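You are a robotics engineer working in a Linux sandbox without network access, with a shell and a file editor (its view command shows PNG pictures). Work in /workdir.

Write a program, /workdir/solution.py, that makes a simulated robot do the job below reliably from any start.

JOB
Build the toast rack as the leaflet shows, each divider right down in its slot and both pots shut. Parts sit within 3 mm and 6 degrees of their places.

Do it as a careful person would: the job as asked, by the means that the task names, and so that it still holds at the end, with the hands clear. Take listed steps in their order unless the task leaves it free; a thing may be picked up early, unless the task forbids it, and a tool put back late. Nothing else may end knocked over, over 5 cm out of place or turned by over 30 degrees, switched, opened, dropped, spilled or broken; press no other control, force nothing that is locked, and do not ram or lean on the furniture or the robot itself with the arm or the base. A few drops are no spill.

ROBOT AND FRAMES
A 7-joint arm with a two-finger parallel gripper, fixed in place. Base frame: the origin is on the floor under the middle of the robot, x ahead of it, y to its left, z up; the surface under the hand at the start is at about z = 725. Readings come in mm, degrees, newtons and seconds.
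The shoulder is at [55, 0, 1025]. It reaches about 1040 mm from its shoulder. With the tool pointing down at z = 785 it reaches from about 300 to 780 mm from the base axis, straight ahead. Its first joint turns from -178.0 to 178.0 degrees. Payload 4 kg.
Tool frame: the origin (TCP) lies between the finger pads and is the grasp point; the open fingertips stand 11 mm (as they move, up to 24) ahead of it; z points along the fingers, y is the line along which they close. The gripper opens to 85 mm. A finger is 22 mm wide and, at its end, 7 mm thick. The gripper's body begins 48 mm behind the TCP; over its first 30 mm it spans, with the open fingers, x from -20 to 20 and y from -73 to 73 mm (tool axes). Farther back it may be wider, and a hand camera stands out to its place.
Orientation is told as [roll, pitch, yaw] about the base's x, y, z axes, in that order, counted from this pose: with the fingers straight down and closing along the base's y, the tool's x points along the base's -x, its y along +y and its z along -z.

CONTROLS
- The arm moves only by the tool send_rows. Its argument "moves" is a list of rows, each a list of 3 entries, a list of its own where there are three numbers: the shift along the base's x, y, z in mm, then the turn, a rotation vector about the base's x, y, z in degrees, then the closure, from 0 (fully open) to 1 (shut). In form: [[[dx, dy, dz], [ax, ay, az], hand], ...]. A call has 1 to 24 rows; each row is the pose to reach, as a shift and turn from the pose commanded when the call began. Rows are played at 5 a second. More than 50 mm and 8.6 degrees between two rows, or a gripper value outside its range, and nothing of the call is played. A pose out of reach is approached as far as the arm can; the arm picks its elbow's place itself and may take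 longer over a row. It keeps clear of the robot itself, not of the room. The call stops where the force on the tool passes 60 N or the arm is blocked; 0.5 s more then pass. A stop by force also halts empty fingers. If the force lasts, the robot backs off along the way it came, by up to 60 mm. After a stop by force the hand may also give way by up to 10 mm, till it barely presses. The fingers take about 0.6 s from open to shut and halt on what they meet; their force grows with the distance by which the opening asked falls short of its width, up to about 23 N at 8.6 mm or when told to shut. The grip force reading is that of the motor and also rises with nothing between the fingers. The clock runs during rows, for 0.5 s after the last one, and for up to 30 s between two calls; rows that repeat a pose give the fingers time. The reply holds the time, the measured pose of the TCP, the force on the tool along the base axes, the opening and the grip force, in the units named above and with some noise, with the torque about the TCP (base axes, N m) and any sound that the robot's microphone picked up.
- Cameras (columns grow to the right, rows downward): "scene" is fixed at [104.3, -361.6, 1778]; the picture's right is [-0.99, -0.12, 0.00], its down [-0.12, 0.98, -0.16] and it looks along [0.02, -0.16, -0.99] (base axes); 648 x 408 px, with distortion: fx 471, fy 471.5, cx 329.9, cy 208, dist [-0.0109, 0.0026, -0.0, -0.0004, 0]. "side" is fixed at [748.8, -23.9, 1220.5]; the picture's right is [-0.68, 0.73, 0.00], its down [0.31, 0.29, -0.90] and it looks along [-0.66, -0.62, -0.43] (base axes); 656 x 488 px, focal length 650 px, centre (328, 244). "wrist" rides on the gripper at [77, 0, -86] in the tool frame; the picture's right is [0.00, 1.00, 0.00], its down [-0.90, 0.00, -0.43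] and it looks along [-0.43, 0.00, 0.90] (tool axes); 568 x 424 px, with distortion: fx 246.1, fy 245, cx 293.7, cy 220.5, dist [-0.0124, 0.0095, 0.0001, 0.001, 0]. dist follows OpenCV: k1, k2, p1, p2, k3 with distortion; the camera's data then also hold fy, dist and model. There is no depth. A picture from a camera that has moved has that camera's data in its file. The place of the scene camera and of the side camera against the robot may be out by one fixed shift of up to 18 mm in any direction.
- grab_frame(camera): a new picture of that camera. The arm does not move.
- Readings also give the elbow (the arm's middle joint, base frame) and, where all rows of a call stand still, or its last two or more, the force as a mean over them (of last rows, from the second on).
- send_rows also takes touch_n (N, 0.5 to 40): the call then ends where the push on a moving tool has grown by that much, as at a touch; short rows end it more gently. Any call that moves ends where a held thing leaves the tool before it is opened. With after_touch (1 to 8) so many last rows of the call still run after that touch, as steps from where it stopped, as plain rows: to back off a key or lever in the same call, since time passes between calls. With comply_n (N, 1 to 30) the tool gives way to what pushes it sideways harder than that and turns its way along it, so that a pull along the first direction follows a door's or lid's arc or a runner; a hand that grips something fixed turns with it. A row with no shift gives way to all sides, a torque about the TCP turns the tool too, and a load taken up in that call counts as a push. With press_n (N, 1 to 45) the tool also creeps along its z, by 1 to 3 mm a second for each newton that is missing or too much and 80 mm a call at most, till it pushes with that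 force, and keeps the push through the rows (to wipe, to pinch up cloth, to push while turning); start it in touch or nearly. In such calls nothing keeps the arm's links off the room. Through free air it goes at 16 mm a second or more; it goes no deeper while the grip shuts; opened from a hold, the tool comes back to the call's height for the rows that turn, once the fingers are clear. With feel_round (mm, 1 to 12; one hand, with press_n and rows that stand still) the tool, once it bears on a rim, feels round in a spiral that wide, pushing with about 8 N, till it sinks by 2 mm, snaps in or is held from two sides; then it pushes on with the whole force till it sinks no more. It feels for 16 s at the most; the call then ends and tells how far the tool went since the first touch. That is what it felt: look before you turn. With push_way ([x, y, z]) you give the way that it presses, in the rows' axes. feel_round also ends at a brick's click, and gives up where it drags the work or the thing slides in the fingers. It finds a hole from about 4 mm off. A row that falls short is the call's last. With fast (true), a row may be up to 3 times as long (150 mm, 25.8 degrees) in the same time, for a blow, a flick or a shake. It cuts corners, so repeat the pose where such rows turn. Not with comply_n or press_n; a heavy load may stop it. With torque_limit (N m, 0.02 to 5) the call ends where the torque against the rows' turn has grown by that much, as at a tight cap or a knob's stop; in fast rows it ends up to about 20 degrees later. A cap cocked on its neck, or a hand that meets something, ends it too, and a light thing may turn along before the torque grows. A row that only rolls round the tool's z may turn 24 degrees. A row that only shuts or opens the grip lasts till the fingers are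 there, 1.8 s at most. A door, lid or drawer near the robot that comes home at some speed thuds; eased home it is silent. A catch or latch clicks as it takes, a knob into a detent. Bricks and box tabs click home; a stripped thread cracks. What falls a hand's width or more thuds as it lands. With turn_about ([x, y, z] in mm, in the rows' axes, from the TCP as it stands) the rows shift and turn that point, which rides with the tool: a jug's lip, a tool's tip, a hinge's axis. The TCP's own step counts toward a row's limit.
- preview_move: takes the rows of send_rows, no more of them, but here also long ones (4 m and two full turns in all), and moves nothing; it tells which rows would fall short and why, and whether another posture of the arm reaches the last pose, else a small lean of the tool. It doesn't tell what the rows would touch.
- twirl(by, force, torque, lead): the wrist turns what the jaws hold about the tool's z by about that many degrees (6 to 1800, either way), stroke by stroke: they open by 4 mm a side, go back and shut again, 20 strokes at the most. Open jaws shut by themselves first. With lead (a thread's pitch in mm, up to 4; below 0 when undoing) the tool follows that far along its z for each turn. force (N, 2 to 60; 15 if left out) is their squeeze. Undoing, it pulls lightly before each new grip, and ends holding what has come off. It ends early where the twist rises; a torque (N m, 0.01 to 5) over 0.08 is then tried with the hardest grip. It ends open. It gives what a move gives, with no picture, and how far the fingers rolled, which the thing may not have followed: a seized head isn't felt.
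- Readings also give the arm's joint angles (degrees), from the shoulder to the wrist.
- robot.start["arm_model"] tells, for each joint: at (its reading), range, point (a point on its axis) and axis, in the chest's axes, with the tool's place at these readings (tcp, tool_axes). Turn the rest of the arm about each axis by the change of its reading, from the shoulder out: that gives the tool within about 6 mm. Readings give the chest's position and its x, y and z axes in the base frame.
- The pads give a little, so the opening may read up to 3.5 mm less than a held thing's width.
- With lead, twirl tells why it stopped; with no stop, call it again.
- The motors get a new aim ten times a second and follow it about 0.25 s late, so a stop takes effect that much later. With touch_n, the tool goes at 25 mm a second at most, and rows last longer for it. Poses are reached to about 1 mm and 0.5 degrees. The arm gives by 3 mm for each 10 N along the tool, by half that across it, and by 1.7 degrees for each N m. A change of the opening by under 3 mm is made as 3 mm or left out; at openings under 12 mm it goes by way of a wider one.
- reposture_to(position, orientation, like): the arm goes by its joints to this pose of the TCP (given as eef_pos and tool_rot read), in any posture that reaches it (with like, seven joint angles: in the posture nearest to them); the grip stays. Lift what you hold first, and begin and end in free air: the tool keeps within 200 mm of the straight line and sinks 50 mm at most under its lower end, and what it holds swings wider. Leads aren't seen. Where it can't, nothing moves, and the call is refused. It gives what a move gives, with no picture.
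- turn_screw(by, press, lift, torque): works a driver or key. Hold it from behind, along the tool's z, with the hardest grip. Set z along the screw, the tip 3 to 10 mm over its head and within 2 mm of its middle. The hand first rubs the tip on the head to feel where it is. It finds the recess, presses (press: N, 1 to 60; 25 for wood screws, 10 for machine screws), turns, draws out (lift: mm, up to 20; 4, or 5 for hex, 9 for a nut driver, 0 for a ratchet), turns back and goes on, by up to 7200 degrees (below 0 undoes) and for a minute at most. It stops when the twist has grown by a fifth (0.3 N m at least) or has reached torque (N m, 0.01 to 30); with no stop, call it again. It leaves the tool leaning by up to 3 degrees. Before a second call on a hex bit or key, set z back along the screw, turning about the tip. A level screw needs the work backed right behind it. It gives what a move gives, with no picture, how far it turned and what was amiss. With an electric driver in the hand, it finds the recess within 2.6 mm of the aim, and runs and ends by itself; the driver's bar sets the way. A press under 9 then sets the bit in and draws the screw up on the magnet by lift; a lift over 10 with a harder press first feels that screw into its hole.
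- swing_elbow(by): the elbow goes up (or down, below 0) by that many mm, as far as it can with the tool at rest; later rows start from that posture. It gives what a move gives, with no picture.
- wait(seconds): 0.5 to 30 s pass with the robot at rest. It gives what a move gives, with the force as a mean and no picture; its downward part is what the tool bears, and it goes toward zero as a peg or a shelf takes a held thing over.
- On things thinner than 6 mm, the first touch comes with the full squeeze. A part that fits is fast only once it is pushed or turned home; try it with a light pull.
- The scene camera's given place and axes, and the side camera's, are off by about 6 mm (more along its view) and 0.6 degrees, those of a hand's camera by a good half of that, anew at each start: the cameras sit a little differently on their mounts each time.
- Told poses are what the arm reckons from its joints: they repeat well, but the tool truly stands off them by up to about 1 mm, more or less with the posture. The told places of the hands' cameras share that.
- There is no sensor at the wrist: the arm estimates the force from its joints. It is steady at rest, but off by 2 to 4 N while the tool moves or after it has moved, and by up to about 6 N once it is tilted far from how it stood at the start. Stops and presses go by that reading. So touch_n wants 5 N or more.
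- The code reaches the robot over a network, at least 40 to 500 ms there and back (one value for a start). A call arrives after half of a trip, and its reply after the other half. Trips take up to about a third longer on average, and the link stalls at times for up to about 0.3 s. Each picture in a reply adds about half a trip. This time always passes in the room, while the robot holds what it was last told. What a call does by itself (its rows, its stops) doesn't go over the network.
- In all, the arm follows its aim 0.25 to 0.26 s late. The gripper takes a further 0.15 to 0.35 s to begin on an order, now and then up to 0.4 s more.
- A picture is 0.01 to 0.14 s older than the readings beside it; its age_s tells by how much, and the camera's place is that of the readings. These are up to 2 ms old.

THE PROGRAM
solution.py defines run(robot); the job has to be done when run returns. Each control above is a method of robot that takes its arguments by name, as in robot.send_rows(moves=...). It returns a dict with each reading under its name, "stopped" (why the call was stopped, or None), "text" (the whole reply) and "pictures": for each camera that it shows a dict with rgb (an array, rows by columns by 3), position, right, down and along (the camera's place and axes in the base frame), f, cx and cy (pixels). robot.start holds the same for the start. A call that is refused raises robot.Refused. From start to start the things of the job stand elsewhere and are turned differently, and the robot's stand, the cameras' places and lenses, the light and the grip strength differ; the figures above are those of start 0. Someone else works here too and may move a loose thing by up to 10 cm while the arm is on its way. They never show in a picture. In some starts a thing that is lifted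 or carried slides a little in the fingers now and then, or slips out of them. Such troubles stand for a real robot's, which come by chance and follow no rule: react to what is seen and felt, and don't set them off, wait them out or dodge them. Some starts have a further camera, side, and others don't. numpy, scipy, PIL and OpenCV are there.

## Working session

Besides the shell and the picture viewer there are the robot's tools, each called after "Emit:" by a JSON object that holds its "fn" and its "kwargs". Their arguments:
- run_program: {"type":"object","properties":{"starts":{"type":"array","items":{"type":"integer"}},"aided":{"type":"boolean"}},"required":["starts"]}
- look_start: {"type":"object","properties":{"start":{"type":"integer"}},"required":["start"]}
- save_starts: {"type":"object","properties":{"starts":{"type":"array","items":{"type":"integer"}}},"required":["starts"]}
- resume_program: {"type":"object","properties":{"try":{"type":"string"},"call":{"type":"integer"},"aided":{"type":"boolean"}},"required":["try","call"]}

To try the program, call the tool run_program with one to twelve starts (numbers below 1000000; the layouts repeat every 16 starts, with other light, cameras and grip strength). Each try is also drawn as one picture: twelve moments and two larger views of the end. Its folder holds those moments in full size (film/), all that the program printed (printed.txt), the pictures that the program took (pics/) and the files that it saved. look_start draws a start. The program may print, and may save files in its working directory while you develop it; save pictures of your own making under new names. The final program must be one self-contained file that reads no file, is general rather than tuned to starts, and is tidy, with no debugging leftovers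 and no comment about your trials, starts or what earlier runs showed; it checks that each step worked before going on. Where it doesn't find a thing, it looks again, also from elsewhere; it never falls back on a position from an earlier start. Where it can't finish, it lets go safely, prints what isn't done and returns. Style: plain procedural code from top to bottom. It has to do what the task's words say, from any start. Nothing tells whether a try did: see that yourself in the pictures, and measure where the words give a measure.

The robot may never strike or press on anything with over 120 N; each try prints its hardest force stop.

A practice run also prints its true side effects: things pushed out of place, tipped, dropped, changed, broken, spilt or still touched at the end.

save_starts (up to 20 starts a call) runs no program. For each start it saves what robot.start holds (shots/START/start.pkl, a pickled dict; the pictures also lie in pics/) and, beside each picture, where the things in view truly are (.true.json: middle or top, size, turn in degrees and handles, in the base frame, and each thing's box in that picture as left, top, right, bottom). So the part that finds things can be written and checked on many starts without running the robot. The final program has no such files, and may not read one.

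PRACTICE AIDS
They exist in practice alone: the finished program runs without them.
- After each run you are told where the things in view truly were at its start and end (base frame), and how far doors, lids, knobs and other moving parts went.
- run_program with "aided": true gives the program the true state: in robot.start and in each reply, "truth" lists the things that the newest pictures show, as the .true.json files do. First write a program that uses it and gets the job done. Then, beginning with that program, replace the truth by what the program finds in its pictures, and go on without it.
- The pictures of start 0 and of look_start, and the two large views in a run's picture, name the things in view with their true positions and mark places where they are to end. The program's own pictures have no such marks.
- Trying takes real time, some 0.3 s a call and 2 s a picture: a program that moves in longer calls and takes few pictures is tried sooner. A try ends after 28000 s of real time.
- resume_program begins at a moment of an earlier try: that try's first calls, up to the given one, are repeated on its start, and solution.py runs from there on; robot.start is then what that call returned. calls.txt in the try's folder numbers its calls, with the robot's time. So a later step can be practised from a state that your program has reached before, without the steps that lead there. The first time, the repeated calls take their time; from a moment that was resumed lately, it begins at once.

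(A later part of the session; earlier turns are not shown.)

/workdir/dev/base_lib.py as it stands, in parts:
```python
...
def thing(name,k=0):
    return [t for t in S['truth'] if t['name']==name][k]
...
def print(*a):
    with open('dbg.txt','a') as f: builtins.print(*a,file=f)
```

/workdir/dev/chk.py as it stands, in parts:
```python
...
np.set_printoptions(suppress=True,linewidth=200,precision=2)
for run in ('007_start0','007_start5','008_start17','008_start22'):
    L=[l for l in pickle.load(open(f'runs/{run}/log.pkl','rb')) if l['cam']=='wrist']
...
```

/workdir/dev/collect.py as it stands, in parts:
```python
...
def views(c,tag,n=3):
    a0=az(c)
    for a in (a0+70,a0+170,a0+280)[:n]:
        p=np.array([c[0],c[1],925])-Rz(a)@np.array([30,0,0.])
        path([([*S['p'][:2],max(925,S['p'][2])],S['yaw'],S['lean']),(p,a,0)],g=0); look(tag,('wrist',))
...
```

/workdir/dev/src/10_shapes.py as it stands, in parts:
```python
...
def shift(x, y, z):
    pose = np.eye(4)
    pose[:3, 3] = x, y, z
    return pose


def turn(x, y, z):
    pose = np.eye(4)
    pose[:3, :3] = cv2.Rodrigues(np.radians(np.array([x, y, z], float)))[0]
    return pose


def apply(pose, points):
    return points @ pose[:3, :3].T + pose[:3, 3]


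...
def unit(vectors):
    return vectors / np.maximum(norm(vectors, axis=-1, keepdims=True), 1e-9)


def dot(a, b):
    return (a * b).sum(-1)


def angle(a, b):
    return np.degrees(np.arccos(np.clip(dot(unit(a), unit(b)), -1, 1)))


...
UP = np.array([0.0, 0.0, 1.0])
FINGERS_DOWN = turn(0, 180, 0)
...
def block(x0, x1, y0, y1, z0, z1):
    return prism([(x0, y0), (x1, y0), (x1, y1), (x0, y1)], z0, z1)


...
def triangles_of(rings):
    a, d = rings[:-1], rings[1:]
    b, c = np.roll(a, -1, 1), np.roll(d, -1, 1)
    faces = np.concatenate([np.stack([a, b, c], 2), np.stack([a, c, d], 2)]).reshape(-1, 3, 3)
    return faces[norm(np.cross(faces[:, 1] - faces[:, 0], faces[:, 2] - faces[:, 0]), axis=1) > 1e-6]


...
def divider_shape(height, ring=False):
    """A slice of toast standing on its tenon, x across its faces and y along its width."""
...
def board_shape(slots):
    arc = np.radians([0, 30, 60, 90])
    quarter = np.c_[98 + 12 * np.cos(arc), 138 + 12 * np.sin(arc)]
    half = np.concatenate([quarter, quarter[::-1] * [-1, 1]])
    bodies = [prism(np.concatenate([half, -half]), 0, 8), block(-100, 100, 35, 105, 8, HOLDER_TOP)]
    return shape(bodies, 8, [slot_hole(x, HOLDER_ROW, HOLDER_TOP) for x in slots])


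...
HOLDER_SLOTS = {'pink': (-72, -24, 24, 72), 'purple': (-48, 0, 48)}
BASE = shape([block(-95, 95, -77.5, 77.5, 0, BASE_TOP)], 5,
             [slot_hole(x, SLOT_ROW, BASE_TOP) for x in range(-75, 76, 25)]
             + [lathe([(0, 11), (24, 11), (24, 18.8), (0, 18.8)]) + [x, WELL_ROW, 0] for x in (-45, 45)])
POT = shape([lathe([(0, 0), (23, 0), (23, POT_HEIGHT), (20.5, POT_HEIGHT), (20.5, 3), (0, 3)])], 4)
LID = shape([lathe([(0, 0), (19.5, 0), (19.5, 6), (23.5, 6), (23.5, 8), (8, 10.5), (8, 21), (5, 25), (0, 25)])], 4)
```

View /workdir/pics/a.png

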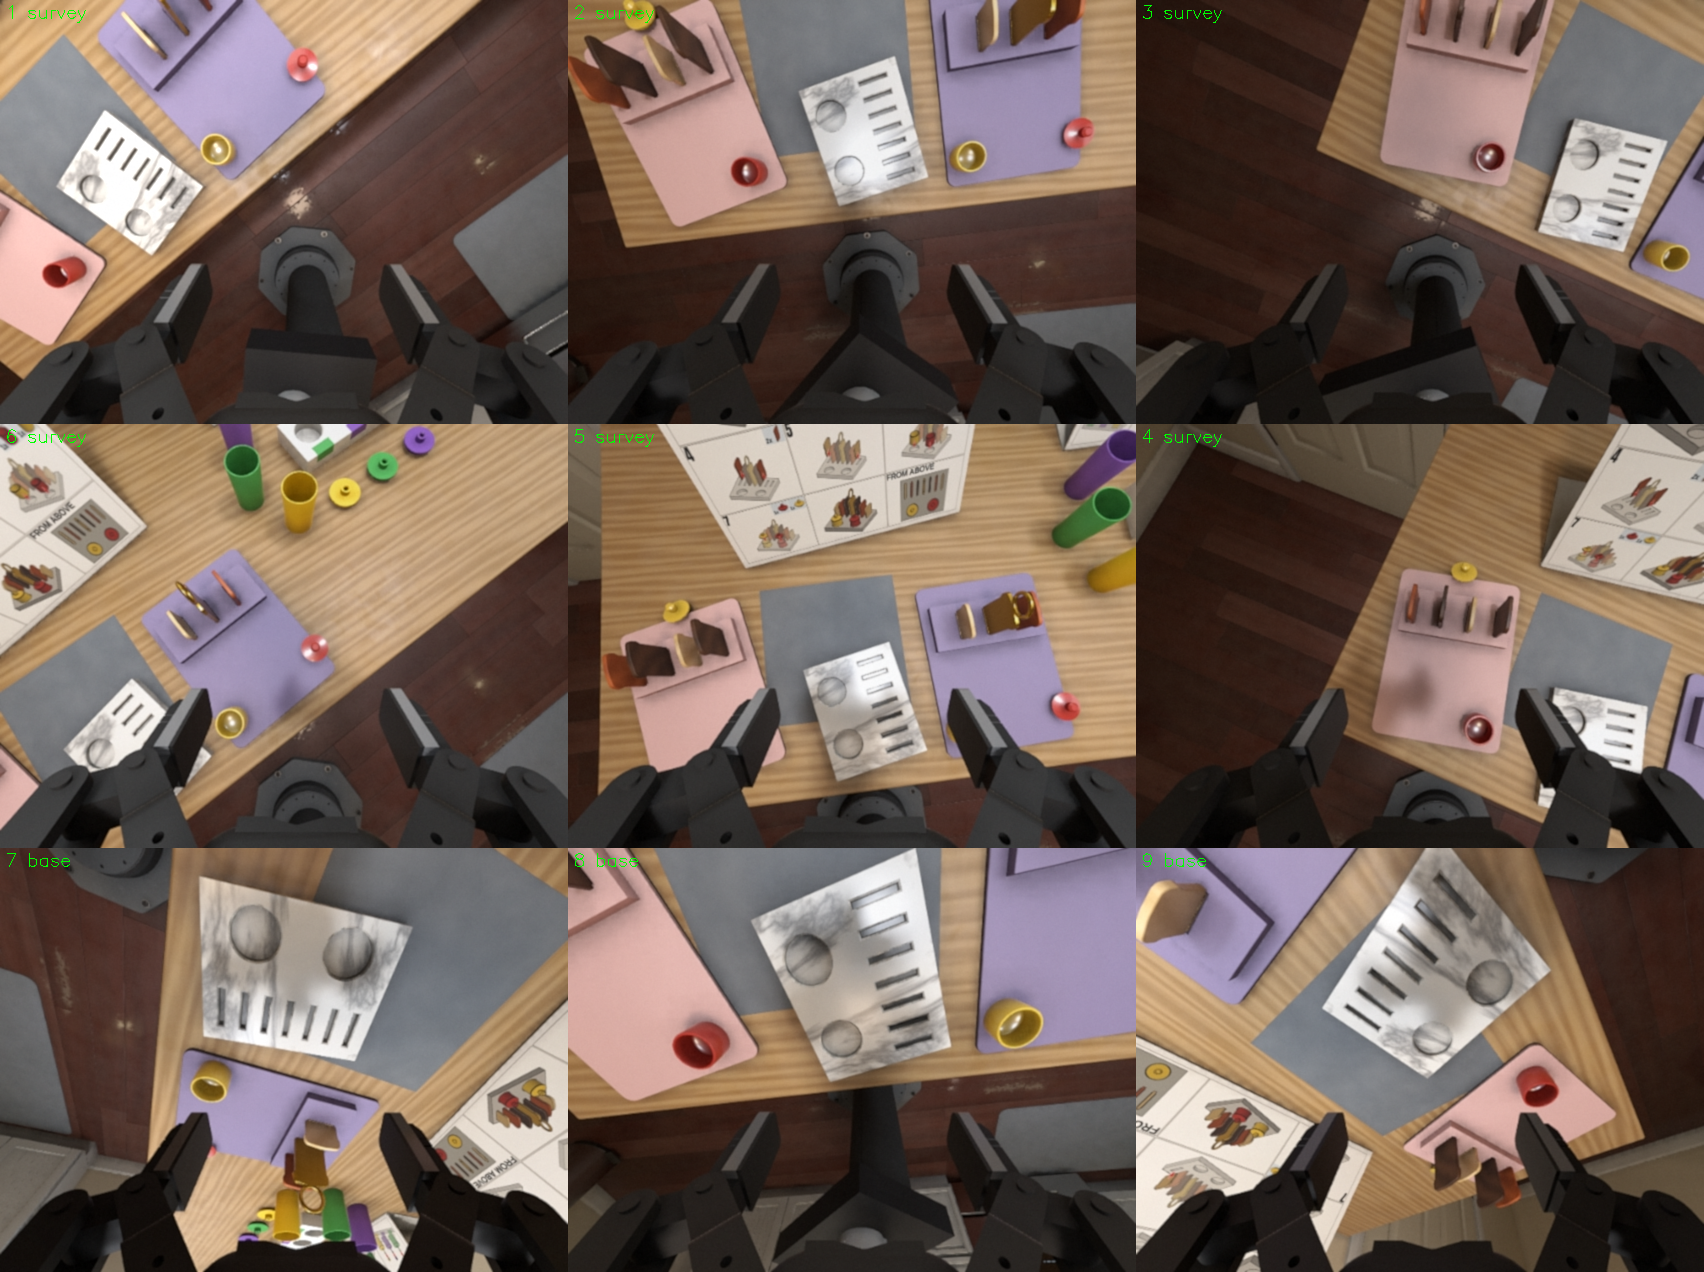

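```bash
cd /workdir/dev/src && cat > 15_state.py <<'E'
# ---------------------------------------------------------------- the robot and what it knows

SHOULDER = np.array([55.0, 0.0, 1025.0])
FULL_OPENING = 85.0

arm = {}        # the robot, the tool's pose, the opening, the closure asked and the part held
rig = {}        # the camera's mount on the tool, its colour cast and the table's height
things = {}     # name: shape, colour and pose (None while it is not known)


def fingertip(opening):
    """How far the fingertips stand ahead of the TCP."""
    return np.sqrt(56.7 ** 2 - (opening / 2 - 5.5) ** 2) - 32


def gripper_boxes(opening):
    """Pads, links, palm and body in the tool frame, as x, y and z ranges."""
    y, tip = opening / 2, fingertip(opening)
    finger = [(-11, 11, y, y + 7.5, tip - 38, tip), (-13.5, 13.5, y + 3, y + 16, tip - 45, tip - 18),
              (-19.5, 19.5, y - 4, y + 33, -90, tip - 40)]
    other = [(x0, x1, -y1, -y0, z0, z1) for x0, x1, y0, y1, z0, z1 in finger]
    return finger + other + [(-20, 20, -y, y, -90, -49), (-38, 38, -43, 43, -150, -76)]


WRIST_BOXES = [(38, 100, -15, 15, -118, -78), (-68, -35, -15, 15, -120, -80),
               (-47, 88, -47, 47, -172, -146), (-47, 47, -47, 47, -360, -140)]


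E
cat > 20_vision.py <<'E'
# ---------------------------------------------------------------- pictures

# Hue and saturation range in the plane of ln(R/G) and ln(G/B), and the range of ln(brightness)
# against the picture's general level.
COLOURS = {
    'marble': (0, 0.0, 0.04, -0.15, 2.0), 'wood': (57, 0.28, 0.48, -1.0, 0.4),
    'pink': (6, 0.15, 0.30, -1.0, 1.0), 'purple': (-76, 0.18, 0.36, -1.0, 1.0),
    'brass': (68, 0.55, 1.8, -1.6, 1.0), 'walnut': (32, 0.2, 0.5, -1.8, -0.4),
    'cherry': (31, 0.5, 1.1, -1.4, 0.5), 'maple': (55, 0.3, 0.6, -0.9, 1.0),
    'yellow': (80, 0.6, 1.6, -1.2, 1.0), 'red': (7, 0.55, 1.6, -1.6, 0.6),
}


def make_view(picture, tool, opening):
    rgb = cv2.GaussianBlur(picture['rgb'].astype(np.float32), (0, 0), 0.6)
    logs = np.log(rgb + 6)
    light = np.log(rgb.mean(2) + 6)
    gripper = np.concatenate([triangles_of(block(*box)) for box in gripper_boxes(opening)])
    return dict(picture=picture, rgb=rgb, tint=logs[..., :2] - logs[..., 1:], tool=tool,
                light=light - np.percentile(light[:len(light) * 3 // 5], 70),
                gripper=apply(tool, gripper), likeness={})


def likeness(view, colour):
    """For each pixel, from 0 to 1, how well it suits a colour."""
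    if colour not in view['likeness']:
        hue, pale, rich, dark, bright = COLOURS[colour]
        a, b = np.moveaxis(view['tint'] - rig['cast'], 2, 0)
        cos, sin = np.cos(np.radians(hue)), np.sin(np.radians(hue))
        along, across = a * cos + b * sin, b * cos - a * sin
        misfit = ((across / (0.045 + 0.11 * np.clip(along, 0, rich))) ** 2
                  + ((along - np.clip(along, pale, rich)) / (0.045 + 0.15 * pale)) ** 2
                  + ((view['light'] - np.clip(view['light'], dark, bright)) / 0.2) ** 2)
        view['likeness'][colour] = np.exp(-misfit / 2).astype(np.float32)
    return view['likeness'][colour]


def eye_of(view):
    return (view['tool'] @ rig['mount'])[:3, 3]


def project(view, points):
    """Pixel places of points; those behind the camera land far outside the picture."""
    picture = view['picture']
    x, y, z = np.moveaxis(apply(inv(view['tool'] @ rig['mount']), points), -1, 0)
    z = np.maximum(z, 0.4 * np.hypot(x, y) + 1e-6)
    x, y = x / z, y / z
    k1, k2, p1, p2, k3 = picture.get('dist', np.zeros(5))
    r = x * x + y * y
    radial = 1 + np.clip(r * (k1 + r * (k2 + r * k3)), -0.2, 0.2)
    u = x * radial + 2 * p1 * x * y + p2 * (r + 2 * x * x)
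    v = y * radial + 2 * p2 * x * y + p1 * (r + 2 * y * y)
    return np.stack([picture['f'] * u + picture['cx'], picture.get('fy', picture['f']) * v + picture['cy']], -1)


def in_picture(view, pixels, border=4):
    rows, columns = view['light'].shape
    return ((pixels > border) & (pixels < [columns - 1 - border, rows - 1 - border])).all(-1)


def sample(image, pixels, outside=0.0):
    """The image's values at a two-dimensional array of pixel places."""
    return cv2.remap(image, pixels.astype(np.float32), None, cv2.INTER_LINEAR, borderValue=outside)


def hidden(points, eye, faces):
    """Which points have one of the triangles between them and the eye."""
    a, b, c = np.moveaxis(faces - eye, 1, 0)
    walls = np.stack([np.cross(b, a), np.cross(c, b), np.cross(a, c)])
    volume = dot(a, walls[1])
    front = volume > 0
    shares = walls[:, front] @ (points - eye).T
    return ((shares > 0).all(0) & (shares.sum(0) > volume[front, None])).any(0)


def middle_of(thing, pose):
    return apply(pose, thing['shape']['middle'])


def pose_in(view, thing):
    """Where a thing is in a view; one that is held rides with the tool."""
    return view['tool'] @ thing['in_hand'] if thing is arm['held'] else thing['pose']


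def blockers(view, thing, pose):
    """The triangles of the gripper and of the known things that may hide a thing."""
    eye, faces = eye_of(view), [view['gripper']]
    ray = middle_of(thing, pose) - eye
    for other in things.values():
        if other is not thing and pose_in(view, other) is not None:
            other_ray = middle_of(other, pose_in(view, other)) - eye
            spread = thing['shape']['radius'] / norm(ray) + other['shape']['radius'] / norm(other_ray)
            if np.radians(angle(ray, other_ray)) < 1.1 * spread:
                faces.append(apply(pose_in(view, other), other['shape']['faces']))
    return np.concatenate(faces)


# ---------------------------------------------------------------- fitting shapes to edges

def visible_edges(view, thing, pose, screen):
    """The thing's edge samples in sight: their places, the way each moves outward in the picture
    (in pixels per mm), their pixels and outward normals there, and which lie on the outline."""
    form, eye = thing['shape'], eye_of(view)
    points = apply(pose, form['edges'][:, 0])
    along, one, other = np.moveaxis(form['edges'][:, 1:] @ pose[:3, :3].T, 1, 0)
    rays = unit(points - eye)
    one_faces, other_faces = -dot(rays, one), -dot(rays, other)
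    outline = ((one_faces > 0) != (other_faces > 0)) | form['is_hole']
    crease = (np.minimum(one_faces, other_faces) > 0.15) & (dot(one, other) < 0.5)
    pixels = project(view, points)
    keep = (outline | crease) & in_picture(view, pixels) & (abs(dot(rays, along)) < 0.95)
    outward = unit(np.cross(rays, along))
    outward *= np.sign(dot(outward, np.where(form['is_hole'][:, None], other, one + other)))[:, None]
    probes = points + np.where(form['is_hole'][:, None], 1.5 * one, 0.5 * (one + other))
    keep[keep] = ~hidden(probes[keep], eye, np.concatenate([screen, apply(pose, form['faces'])]))
    points, along, outward, pixels = points[keep], along[keep], outward[keep], pixels[keep]
    normals = unit(project(view, points + 0.1 * along) - pixels)[:, ::-1] * [1, -1]
    gain = dot(project(view, points + 0.1 * outward) - pixels, normals) / 0.1
    return points, outward * abs(gain)[:, None], pixels, normals * np.sign(gain)[:, None], outline[keep]


def match_edges(view, thing, pose, screen, reach):
    """Look along each edge sample's normal, up to reach pixels, for the edge in the picture."""
    points, pulls, pixels, normals, outline = visible_edges(view, thing, pose, screen)
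    if not len(points):
        return points, pulls, np.zeros(0), np.zeros(0), outline
    steps = np.arange(-reach - 2, reach + 2.1, 0.5)
    line = pixels[:, None] + normals[:, None] * steps[:, None]
    beside = normals[:, None, ::-1] * [1, -1]
    colours = sum(sample(view['rgb'], line + k * beside) for k in (-1, 0, 1)) / 3
    suits = sample(likeness(view, thing['colour']), line)
    contrast = norm(colours[:, 5:-3] - colours[:, 3:-5], axis=2) / (colours[:, 4:-4].mean(2) + 25)
    sharp = norm(colours[:, 2:] - colours[:, :-2], axis=2)
    before, here, after = sharp[:, 2:-4], sharp[:, 3:-3], sharp[:, 4:-2]
    inside, outside = np.maximum(suits[:, :-8], suits[:, 1:-7]), suits[:, 8:]
    merit = (here >= np.maximum(before, after)) * contrast / (contrast + 0.12) * np.where(
        outline[:, None], (0.1 + 0.9 * inside) * (1 - 0.5 * outside), 0.1 + 0.6 * np.sqrt(inside * outside))
    steps = steps[4:-4]
    best = (np.arange(len(points)), np.argmax(merit * np.exp(-(steps / (reach + 1)) ** 2), axis=1))
    bend = np.maximum(2 * here - before - after, 1e-6)[best]
    offsets = steps[best[1]] + np.clip((after - before)[best] / bend / 4, -0.25, 0.25)
    return points, pulls, offsets, merit[best], outline


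def edge_equations(view, thing, pose, screen, reach):
    """Weighted rows that tie a small shift and turn of the thing to the offsets of its edges."""
    points, pulls, offsets, merit, outline = match_edges(view, thing, pose, screen, reach)
    weights = np.sqrt(merit * (outline | (reach <= 4)) / (1 + (offsets / (0.4 * reach)) ** 2))
    return points, pulls * weights[:, None], offsets * weights


def motion_rows(points, pulls, frame):
    """How the offsets change with a shift and a turn of the points, in a frame's axes."""
    return np.c_[pulls @ frame[:3, :3], np.radians(np.cross(points - frame[:3, 3], pulls)) @ frame[:3, :3]]


def fit(thing, pose, views, slack, frame=None, reaches=(8, 6, 4, 3, 2, 1.5)):
    """Move a pose onto the edges in the views. Slack is how far it may be out, as three shifts
    and three turns in the frame's axes (by default the thing's own, about its middle)."""
    frame = pose @ shift(*thing['shape']['middle']) if frame is None else frame
    screens = [blockers(view, thing, pose) for view in views]
    start, change, stiffness = inv(frame) @ pose, np.zeros(6), 1 / np.array(slack, float) ** 2
    for reach in reaches:
        points, pulls, offsets = map(np.concatenate, zip(*[
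            edge_equations(view, thing, pose, screen, reach) for view, screen in zip(views, screens)]))
        rows = motion_rows(points, pulls, frame @ shift(*change[:3]))
        trust = 2 / reach
        change += np.linalg.solve(trust * rows.T @ rows + np.diag(stiffness),
                                  trust * rows.T @ offsets - stiffness * change)
        pose = frame @ shift(*change[:3]) @ turn(*change[3:]) @ start
    return pose


def support(thing, pose, views):
    """How well the views bear a pose out: the share of its outline that they show as an edge of the
    right colour, the same for its inner edges, and the number of outline samples in sight."""
    _, _, offsets, merit, outline = map(np.concatenate, zip(*[
        match_edges(view, thing, pose, blockers(view, thing, pose), 1.5) for view in views]))
    found = np.minimum(merit / 0.3, 1) * np.exp(-(offsets / 1.3) ** 2 / 2)
    return found[outline].sum() / (outline.sum() + 3), found[~outline].sum() / ((~outline).sum() + 3), outline.sum()


def calibrate(views):
    """Find the camera's true mount and the table's height from views of the base."""
    base = things['base']
    stiffness = 1 / np.array([20, 20, 20, 0.02, 0.02, 20, 4, 4, 4, 0.6, 0.6, 0.6]) ** 2
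    start, mount, change = base['pose'], rig['mount'], np.zeros(12)
    for reach in (10, 8, 6, 4, 3, 2, 1.5, 1.5):
        rows, offsets = [], []
        for view in views:
            points, pulls, offset = edge_equations(view, base, base['pose'], blockers(view, base, base['pose']), reach)
            rows.append(np.c_[motion_rows(points, pulls, base['pose']),
                              -motion_rows(points, pulls, view['tool'] @ rig['mount'])])
            offsets.append(offset)
        rows, offsets = np.concatenate(rows), np.concatenate(offsets)
        change += np.linalg.solve(rows.T @ rows + np.diag(stiffness), rows.T @ offsets - stiffness * change)
        base['pose'] = start @ shift(*change[:3]) @ turn(0, 0, change[5])
        rig['mount'] = mount @ shift(*change[6:9]) @ turn(*change[9:])
    rig['table'] = base['pose'][2, 3]
    log('calibration', change, rig['table'])  #DBG


E
cd /workdir && cat > dev/h.py <<'E'
# offline harness
import glob,pickle,sys,time,builtins,numpy as np,cv2
np.set_printoptions(suppress=True,linewidth=200,precision=2)
VERB=[0]
def log(*a):
    if VERB[0]: builtins.print(*a)
for f in sorted(glob.glob('/workdir/dev/src/*.py')): exec(compile(open(f).read(),f,'exec'))
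def tool_of(l):
    A=np.eye(4); A[:3,:3]=Rotation.from_euler('xyz',l['rot'],degrees=True).as_matrix(); return shift(*l['pos'])@A@FINGERS_DOWN
def load(run):
    L=[l for l in pickle.load(open(f'/workdir/runs/{run}/log.pkl','rb')) if l['cam']=='wrist']
    pc=L[0]['pic']; C=shift(*pc['position']); C[:3,:3]=Rotation.from_matrix(np.array([pc['right'],pc['down'],pc['along']]).T).as_matrix()
    rig.clear(); rig.update(mount=inv(tool_of(L[0]))@C,cast=np.array([0.06,0.08]),table=725.0); arm.update(held=None); things.clear()
    for l in L: l['view']=make_view(l['pic'],tool_of(l),l['open'])
    return L
SH={'brass ring handle':('brass',divider_shape(91.5,True)),'tall walnut divider':('walnut',divider_shape(86.5)),'medium cherry divider':('cherry',divider_shape(71.5)),'low maple divider':('maple',divider_shape(56.5)),
 'yellow butter pot':('yellow',POT),'red jam pot':('red',POT),'yellow pot lid':('yellow',LID),'red pot lid':('red',LID),'toast rack base':('marble',BASE),'pink prep board':('pink',board_shape(HOLDER_SLOTS['pink'])),'purple prep board':('purple',board_shape(HOLDER_SLOTS['purple']))}
def truth_things(L):
    out={}
    for l in L:
        for t in l['truth'] or []:
            if t['name'] in SH and not any(o['t']['name']==t['name'] and norm(np.array(o['t']['centre'])-t['centre'])<8 for o in out.values()):
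                c,s=SH[t['name']]; n='base' if c=='marble' else t['name']+str(len(out))
                out[n]=dict(name=n,colour=c,shape=s,t=t,pose=shift(*t['centre'])@turn(0,0,t['yaw'])@shift(*-s['middle']))
    return out
def draw(view,items,crop=None,s=1):
    im=cv2.resize(view['picture']['rgb'][:,:,::-1],None,fx=s,fy=s,interpolation=cv2.INTER_CUBIC).copy()
    for th,pose in items:
        if pose is None: continue
        P,_,px,_,o=visible_edges(view,th,pose,blockers(view,th,pose))
        for p,k in zip(px,o): cv2.circle(im,tuple(np.round(((p+0.5)*s-0.5)*16).astype(int)),10 if s<3 else 16,(0,255,0) if k else (255,255,0),-1,cv2.LINE_AA,4)
    if crop is not None:
        c,r=crop; u=(project(view,np.array(c,float))+0.5)*s
        im=cv2.getRectSubPix(im,(r,r),(float(u[0]),float(u[1])))
    return im
def montage(ims,cols,f='/workdir/pics/a.png'):
    ims=list(ims)
    while len(ims)%cols: ims.append(np.zeros_like(ims[0]))
    cv2.imwrite(f,np.vstack([np.hstack(ims[k:k+cols]) for k in range(0,len(ims),cols)]))
R9=[f'009_start{s}' for s in (32,33,34,35,36,37,39,40,43,45,46,47)]
E
cat > dev/t1.py <<'E'
from h import *
VERB[0]=1
for run in R9:
    L=load(run); things.update(truth_things(L)); V=[l['view'] for l in L[1:]]
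    t0=time.time(); b=things['base']; calibrate(V)
    print(run,L[0]['pic']['f'],b['pose'][:3,3]-b['t']['centre']+[0,0,10],np.array([support(b,b['pose'],[v])[0] for v in V]),round(time.time()-t0,1))
    print('    per view',np.array([ (inv(b['pose'])@fit(b,b['pose'],[v],[5,5,5,.01,.01,5],reaches=(2,1.5,1.5)))[:3,3] for v in V[6:]]).ravel())
E
cd dev && python t1.py
```

```text
calibration [ 0.34  0.23  1.37  0.   -0.    0.46 -0.89  3.5   5.67 -0.22  0.15 -0.2 ] 726.3660512159619
009_start32 246.1 [-0.17  0.37  1.37] [0.76 0.72 0.58 0.67 0.51 0.67 0.8  0.76 0.9 ] 0.6
    per view [-0.12  0.08 -0.4   0.18 -0.1  -0.52  0.01 -0.02 -0.36]
calibration [-0.51  0.72  0.24  0.    0.   -0.22  3.72 -3.52  7.18  0.14 -0.07  0.13] 725.2379659289115
009_start33 246.1 [ 0.65 -0.6   0.24] [0.65 0.59 0.58 0.7  0.63 0.75 0.67 0.65 0.69] 0.7
    per view [-0.15  0.12  0.02 -0.05 -0.44 -0.01  0.08  0.44 -0.12]
calibration [ 0.64  0.14  1.27  0.    0.    0.16  0.13 -0.14 -3.07  0.1  -0.09 -0.02] 726.2685534101743
009_start34 246.1 [-0.61  0.24  1.27] [0.56 0.5  0.6  0.55 0.69 0.65 0.61 0.77 0.77] 0.6
    per view [ 0.01  1.05 -0.72  0.01 -0.1  -0.35  0.13 -0.26 -0.39]
calibration [-0.41  0.11  0.92 -0.   -0.   -0.29 -1.41  5.3  -1.31 -0.01 -0.09  0.29] 725.916660722275
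009_start35 246.1 [-0.12 -0.41  0.92] [0.84 0.94 0.77 0.8  0.94 0.93 0.95 0.91 0.96] 0.7
    per view [-0.1   0.13  0.01  0.06  0.11 -0.29  0.11  0.08 -0.16]
calibration [ 0.78  0.53  0.76  0.    0.   -0.35 -3.27 -2.15 -0.52  0.15  0.28 -0.77] 725.763980155587
009_start36 246.1 [-0.75 -0.57  0.76] [0.4  0.36 0.33 0.36 0.41 0.45 0.4  0.39 0.4 ] 0.7
    per view [-0.18  0.15  0.32  0.05 -0.19 -0.1   0.26  0.01  0.02]
calibration [-0.64 -1.   -0.01 -0.    0.    0.33  0.29  1.13 -5.68 -0.33  0.29  0.15] 724.9877647265097
009_start37 246.1 [ 0.9   0.77 -0.01] [0.88 0.88 0.84 0.71 0.91 0.78 0.95 0.94 0.94] 0.6
    per view [-0.1   0.01  0.15  0.11 -0.08 -0.08  0.03  0.06 -0.11]
calibration [ 0.94 -1.31  0.83 -0.   -0.   -0.09 -1.21 -4.29 -4.54 -0.4   0.63 -0.02] 725.8321808565881
009_start39 246.1 [-0.67 -1.47  0.83] [0.78 0.54 0.73 0.66 0.75 0.55 0.81 0.82 0.92] 0.4
    per view [ 0.16 -0.92 -0.45 -0.06  0.15  0.05 -0.18 -0.2   0.31]
calibration [ 0.54  0.24 -0.05  0.    0.   -0.17 -0.16  1.57 -3.48  0.27 -0.24  0.16] 724.9514738170103
009_start40 246.1 [-0.03 -0.59 -0.05] [0.87 0.68 0.73 0.   0.55 0.76 0.87 0.88 0.93] 0.5
    per view [ 0.13  0.05 -0.14 -0.03  0.04  0.12 -0.03 -0.12 -0.11]
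calibration [ 1.33 -0.43  0.36 -0.   -0.   -0.15  0.72  0.7  -4.89  0.15  0.02 -0.07] 725.3638412618515
009_start43 246.1 [0.74 1.19 0.36] [0.74 0.44 0.66 0.54 0.45 0.61 0.59 0.69 0.71] 0.5
    per view [ 0.22  0.03 -0.39 -0.1   0.2  -0.07 -0.04 -0.49 -0.26]
calibration [ 0.41 -0.35 -0.01  0.   -0.   -0.11 -1.33  2.68  9.22  0.21  0.11 -0.06] 724.992598758755
009_start45 246.1 [ 0.34  0.42 -0.01] [0.79 0.88 0.76 0.83 0.85 0.84 0.84 0.81 0.87] 0.5
    per view [ 0.12  0.09 -0.43 -0.08  0.06 -0.33 -0.05 -0.25  0.04]
calibration [ 0.23 -0.1   0.7   0.   -0.    0.42 -0.63 -0.79  5.69 -0.    0.09  0.54] 725.6989478471622
009_start46 246.1 [-0.   -0.25  0.7 ] [0.5  0.72 0.51 0.11 0.65 0.31 0.7  0.71 0.62] 0.6
    per view [ 0.04  0.05  0.08 -0.11  0.01 -0.03 -0.06 -0.09 -0.47]
calibration [ 0.9   0.47  0.19  0.    0.    0.05  0.27 -1.93  1.94 -0.03 -0.01 -0.16] 725.1944281121359
009_start47 246.1 [-0.76 -0.68  0.19] [0.83 0.94 0.75 0.86 0.95 0.95 0.91 0.94 0.96] 0.7
    per view [ 0.02  0.01  0.22  0.07 -0.02 -0.25 -0.04 -0.06 -0.06]
```

```bash
cd /workdir/dev && cat > t2.py <<'E'
from h import *
def rect(view,pose,x0,x1,y0,y1,z,s):
    xs,ys=np.meshgrid(np.arange(x0,x1,1/s),np.arange(y1,y0,-1/s))
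    im=cv2.remap(view['picture']['rgb'][:,:,::-1].copy(),project(view,apply(pose,np.stack([xs,ys,xs*0+z],-1))).astype(np.float32),None,cv2.INTER_CUBIC)
    ov=im.copy()
    for x in range(-100,101,20): cv2.line(ov,(int((x-x0)*s),0),(int((x-x0)*s),999),(0,255,0),1); cv2.putText(im,str(x),(int((x-x0)*s)+1,10),0,0.33,(255,255,0),1)
    for y in range(20,161,20): cv2.line(ov,(0,int((y1-y)*s)),(999,int((y1-y)*s)),(0,255,0),1); cv2.putText(im,str(y),(1,int((y1-y)*s)),0,0.33,(255,255,0),1)
    return cv2.addWeighted(im,0.8,ov,0.2,0)
L=load('008_start17'); things.update(truth_things(L[:10])); V=[l['view'] for l in L[:6]]
calibrate(V); ims=[]
for n,t in things.items():
    if 'board' in n:
        t['pose']=fit(t,t['pose'],V,[3,3,.5,.01,.01,2]); print(n,t['pose'][:3,3],t['t'])
        idx=[i for i,l in enumerate(L) if l['tag'] in (('pot yellow pot lid','held yellow pot lid') if 'pink' in n else ('pot red pot lid','held yellow butter pot','held brass ring handle'))]
        for i in idx[-3:]: ims.append(rect(L[i]['view'],t['pose'],-120,120,10,160,23,2.3))
montage(ims,3)
E
python t2.py
```

```text
purple prep board12 [-205.17 -567.97  724.66] {'name': 'purple prep board', 'centre': [-203.0, -568.0, 736.0], 'size': [220.0, 300.0, 23.0], 'yaw': 169.0, 'tilt': 0, 'foot_top_z': [725.0, 748.0]}
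pink prep board13 [ 336.24 -496.97  724.36] {'name': 'pink prep board', 'centre': [335.0, -497.0, 736.0], 'size': [220.0, 300.0, 23.0], 'yaw': 179.0, 'tilt': 0, 'foot_top_z': [725.0, 748.0]}
```

View /workdir/pics/a.png

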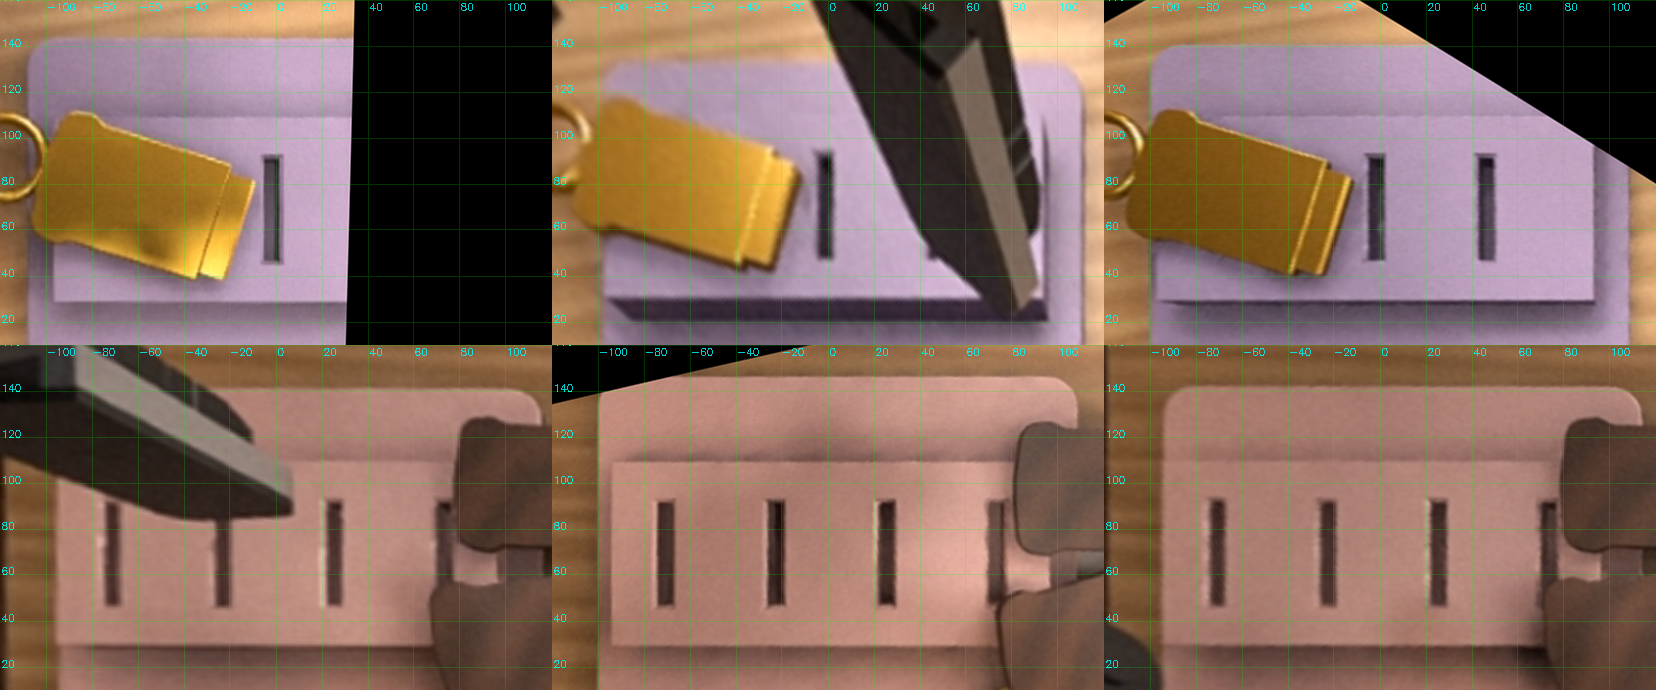

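```bash
cd /workdir/dev && sed -i 's/block(-100, 100, 35, 105, 8, HOLDER_TOP)/block(-95, 95, 30, 110, 8, HOLDER_TOP)/; s/98 + 12 \* np.cos(arc), 138 + 12 \* np.sin(arc)/94 + 16 * np.cos(arc), 134 + 16 * np.sin(arc)/' src/10_shapes.py && cat > t3.py <<'E'
from h import *
def vis_pix(v,t,pose):
    f=t['shape']; k=slice(0,400); P=apply(pose,f['skin'][k]); N=f['normals'][k]@pose[:3,:3].T; eye=eye_of(v); px=project(v,P)
    ok=in_picture(v,px)&(dot(unit(eye-P),N)>0.3)
    ok[ok]=~hidden((P+0.5*N)[ok],eye,np.concatenate([blockers(v,t,pose),apply(pose,f['faces'])]))
    if not ok.any(): return np.zeros((0,3))
    m=np.zeros(v['light'].shape,np.uint8)
    for tri in project(v,apply(pose,f['faces'])): cv2.fillConvexPoly(m,np.round(np.clip(tri,-999,1999)).astype(np.int32),1)
    m=cv2.erode(m,np.ones((5,5))); u=np.round(px[ok]).astype(int); u=u[m[u[:,1],u[:,0]]>0]
    return np.c_[v['tint'][u[:,1],u[:,0]],v['light'][u[:,1],u[:,0]]]
D={}; G={}
for run in R9:
    L=load(run); things.update(truth_things(L)); V=[l['view'] for l in L[1:]]; b=things['base']; calibrate(V)
    m=np.concatenate([vis_pix(v,b,b['pose']) for v in V]); rig['cast']=np.median(m[:,:2],0)
    for v in V: v['likeness']={}
    calibrate(V)
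    for n,t in things.items():
        if n!='base': t['pose']=fit(t,t['pose'],V,[3,3,3,15,15,5] if 'pot' in n else [3,3,1,1,1,3],reaches=(6,4,4,3,3,2,1.5))
    for n,t in things.items():
        D.setdefault(t['colour'],[]).append(np.concatenate([vis_pix(v,t,t['pose']) for v in V])-[*rig['cast'],0])
    e={n[:14]:np.r_[middle_of(t,t['pose'])-t['t']['centre'],angle(t['pose'][:3,2],UP)-t['t']['tilt'],support(t,t['pose'],V)[:2]] for n,t in things.items()}
    if run in R9[:2]:
        for k in e: print('   ',k,e[k])
    print(run,rig['cast'],'max err',np.abs(list(e.values())).max(0)[:4],'min sup',min((round(float(v[4]),2),k) for k,v in e.items()))
    G[run]=(dict(rig),{n:t['pose'] for n,t in things.items()})
pickle.dump((D,G),open('col.pkl','wb'))
for c,d in D.items():
    a=np.concatenate(d); hue=np.degrees(np.arctan2(a[:,1],a[:,0])); sat=np.hypot(a[:,0],a[:,1]); q=[3,15,50,85,97]
    print(c.ljust(7),'hue',np.percentile(hue,q).round(),'sat',np.percentile(sat,q),'light',np.percentile(a[:,2],q))
E
python t3.py
```

```text
    base [-0.17  0.34  1.29  0.    0.85  0.76]
    brass ring han [ 1.19  0.44 -0.39  0.23  0.51  0.38]
    tall walnut di [1.07 0.62 0.13 0.96 0.81 0.49]
    medium cherry  [ 0.72  1.27 -0.16  0.21  0.57  0.52]
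    low maple divi [0.81 1.27 0.69 0.33 0.67 0.56]
    yellow butter  [ 1.87  0.42 -0.17  6.54  0.72  0.46]
    yellow pot lid [-0.33  0.63  1.95  0.95  0.74  0.61]
    red jam pot10 [0.95 1.42 0.64 0.78 0.68 0.58]
    red pot lid11 [0.33 1.13 3.36 2.76 0.79 0.47]
    pink prep boar [0.5  0.57 0.92 0.33 0.82 0.81]
    purple prep bo [-2.32 -0.28  1.99  2.33  0.77  0.26]
009_start32 [0.02 0.06] max err [2.32 1.42 3.36 6.54] min sup (0.51, 'brass ring han')
    base [ 0.56 -0.7   0.3   0.    0.91  0.57]
    brass ring han [ 1.07 -0.94 -1.81  0.29  0.78  0.49]
    tall walnut di [ 0.98 -0.24  0.38  0.56  0.9   0.76]
    medium cherry  [ 0.29 -1.03  0.07  0.22  0.67  0.41]
    low maple divi [ 0.49 -0.82 -0.68  0.09  0.82  0.61]
    yellow butter  [ 0.61 -1.14 -0.07 -0.26  0.83  0.73]
    yellow pot lid [ 1.59 -0.18  2.19  1.66  0.82  0.46]
    red jam pot10 [ 1.78 -0.4   0.48  2.15  0.8   0.68]
    red pot lid11 [ 0.6  -1.03  1.51  2.28  0.74  0.45]
    purple prep bo [-1.68 -1.13  0.93  1.86  0.84  0.4 ]
    pink prep boar [ 1.93 -0.14  0.85  0.53  0.84  0.69]
009_start33 [-0.    0.03] max err [1.93 1.14 2.19 2.28] min sup (0.67, 'medium cherry ')
009_start34 [0.02 0.02] max err [1.24 1.53 3.66 4.65] min sup (0.64, 'brass ring han')
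009_start35 [0.08 0.09] max err [1.73 1.01 1.88 3.68] min sup (0.6, 'red pot lid11')
009_start36 [ 0.   -0.01] max err [2.36 1.22 2.37 3.51] min sup (0.57, 'medium cherry ')
009_start37 [0.05 0.11] max err [1.85 2.12 2.76 7.68] min sup (0.59, 'yellow butter ')
009_start39 [0.04 0.08] max err [2.73 1.48 2.53 5.2 ] min sup (0.56, 'low maple divi')
009_start40 [0.05 0.06] max err [2.04 4.16 2.91 4.21] min sup (0.59, 'low maple divi')
009_start43 [0.02 0.01] max err [1.3  1.73 1.95 2.91] min sup (0.63, 'medium cherry ')
009_start45 [0.08 0.12] max err [2.21 0.74 1.7  4.36] min sup (0.65, 'medium cherry ')
009_start46 [0.04 0.  ] max err [1.17 1.69 2.47 5.41] min sup (0.72, 'yellow butter ')
009_start47 [0.03 0.06] max err [1.63 1.06 2.31 4.16] min sup (0.72, 'low maple divi')
marble  hue [-162. -135.    0.   71.  148.] sat [0.   0.01 0.02 0.05 0.09] light [-0.62 -0.15  0.18  0.41  0.63]
brass   hue [41. 60. 66. 72. 75.] sat [0.38 0.64 0.88 1.2  1.4 ] light [-1.02 -0.9  -0.79 -0.66 -0.46]
walnut  hue [17. 23. 30. 35. 39.] sat [0.28 0.33 0.39 0.44 0.49] light [-1.56 -1.34 -1.12 -0.88 -0.63]
cherry  hue [-1. 16. 34. 41. 52.] sat [0.45 0.56 0.75 0.87 0.95] light [-1.26 -1.12 -0.96 -0.71 -0.24]
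maple   hue [34. 43. 49. 57. 63.] sat [0.22 0.28 0.34 0.4  0.45] light [-0.82 -0.67 -0.5  -0.28  0.19]
yellow  hue [65. 74. 79. 80. 81.] sat [0.29 0.59 0.91 1.1  1.39] light [-0.92 -0.59 -0.18  0.07  0.45]
red     hue [-10.   2.   6.  10.  13.] sat [0.16 0.56 0.89 1.17 1.39] light [-1.46 -1.11 -0.52 -0.18  0.29]
pink    hue [-4.  1.  6. 10. 20.] sat [0.17 0.18 0.2  0.23 0.33] light [-0.57 -0.17  0.05  0.27  0.55]
purple  hue [-81. -78. -73. -66. -33.] sat [0.19 0.22 0.24 0.26 0.29] light [-0.63 -0.25 -0.    0.14  0.25]
```

```bash
cd /workdir/dev && python - <<'E'
s=open('src/20_vision.py').read()
a=s.index("COLOURS = {"); b=s.index("def make_view")
s=s[:a]+"""COLOURS = {
    'marble': (0, 0.0, 0.02, -0.9, 2.0), 'wood': (57, 0.28, 0.48, -1.0, 0.4),
    'pink': (6, 0.17, 0.33, -2.0, 1.0), 'purple': (-72, 0.18, 0.32, -2.0, 1.0),
    'brass': (66, 0.55, 1.6, -1.5, 1.0), 'walnut': (30, 0.24, 0.48, -1.8, -0.5),
    'cherry': (33, 0.5, 1.0, -1.4, 0.4), 'maple': (52, 0.28, 0.46, -0.9, 1.0),
    'yellow': (79, 0.55, 1.5, -1.2, 1.0), 'red': (6, 0.55, 1.5, -1.7, 0.6),
}


"""+s[b:]
open('src/20_vision.py','w').write(s)
E
cat > t4.py <<'E'
from h import *
L=load('008_start22'); things.update(truth_things(L[:10])); V=[l['view'] for l in L[:6]]
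rig['cast']=np.array([.04,.05]); calibrate(V); ims=[]
def rect(view,pose,R=30,s=7):
    # plane through the axis, facing the camera
    e=apply(inv(pose),eye_of(view)); F=pose@turn(0,0,np.degrees(np.arctan2(e[1],e[0])))
    ys,zs=np.meshgrid(np.arange(-R,R,1/s),np.arange(45,-15,-1/s))
    im=cv2.remap(view['picture']['rgb'][:,:,::-1].copy(),project(view,apply(F,np.stack([ys*0,ys,zs],-1))).astype(np.float32),None,cv2.INTER_CUBIC)
    return im
for nm in ('yellow pot lid','red pot lid','yellow butter pot','red jam pot'):
    t=[t for t in things.values() if t['t']['name']==nm][0]
    W=[l['view'] for l in L if l['tag']=='pot '+nm]; tt=[u for l in L if l['tag']=='pot '+nm for u in l['truth'] if u['name']==nm][0]
    keep=dict(things); things.clear()
    P=fit(t,shift(*tt['centre'])@shift(*-t['shape']['middle']),W,[3,3,3,15,15,1],reaches=(6,4,4,3,3,2,1.5)); print(nm,middle_of(t,P)-tt['centre'],angle(P[:3,2],UP),tt['tilt'],support(t,P,W))
    ims+=[draw(w,[(t,P)],(middle_of(t,P),400),6) for w in W]
    H=[l['view'] for l in L if l['tag']=='held '+nm][0]; tt=[u for l in L if l['tag']=='held '+nm for u in l['truth'] if u['name']==nm][0]
    P=fit(t,shift(*tt['centre'])@shift(*-t['shape']['middle']),[H],[3,3,3,15,15,1],reaches=(8,6,4,4,3,3,2,1.5)); print('   held',middle_of(t,P)-tt['centre'],angle(P[:3,2],UP),tt['tilt'],support(t,P,[H]))
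    ims.append(draw(H,[(t,P)],(middle_of(t,P),400),3.5))
    things.update(keep)
montage([ims[k] for k in (0,3,6,9,1,4,7,10,2,5,8,11)],4)
E
python t4.py
```

```text
yellow pot lid [-0.16 -0.6   0.81] 26.983474769693036 26 (np.float64(0.7640763426507715), np.float64(0.39691184607773455), np.int64(136))
   held [-0.52 -0.21  2.36] 0.44178488151375334 1 (np.float64(0.8720818019488437), np.float64(0.4765022375769443), np.int64(26))
red pot lid [0.02 0.03 1.47] 2.0558933120222123 0 (np.float64(0.6721869458826109), np.float64(0.490201434043768), np.int64(120))
   held [ 0.45 -0.    3.75] 6.012748649240622 0 (np.float64(0.49087230760536066), np.float64(0.38256497476536216), np.int64(34))
yellow butter pot [-0.12 -0.51  0.84] 1.3063203985437488 0 (np.float64(0.7850147451408679), np.float64(0.693434932480358), np.int64(142))
   held [0.24 0.18 0.2 ] 0.536301947573061 0 (np.float64(0.7609991334616049), np.float64(0.4676238904722374), np.int64(44))
red jam pot [ 0.32  0.49 -1.35] 4.654490995491466 0 (np.float64(0.6302951321326696), np.float64(0.3998187289552946), np.int64(125))
   held [ 1.6   0.65 -0.97] 0.20230801163741433 0 (np.float64(0.7654461358542272), np.float64(0.43594527017207496), np.int64(45))
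```

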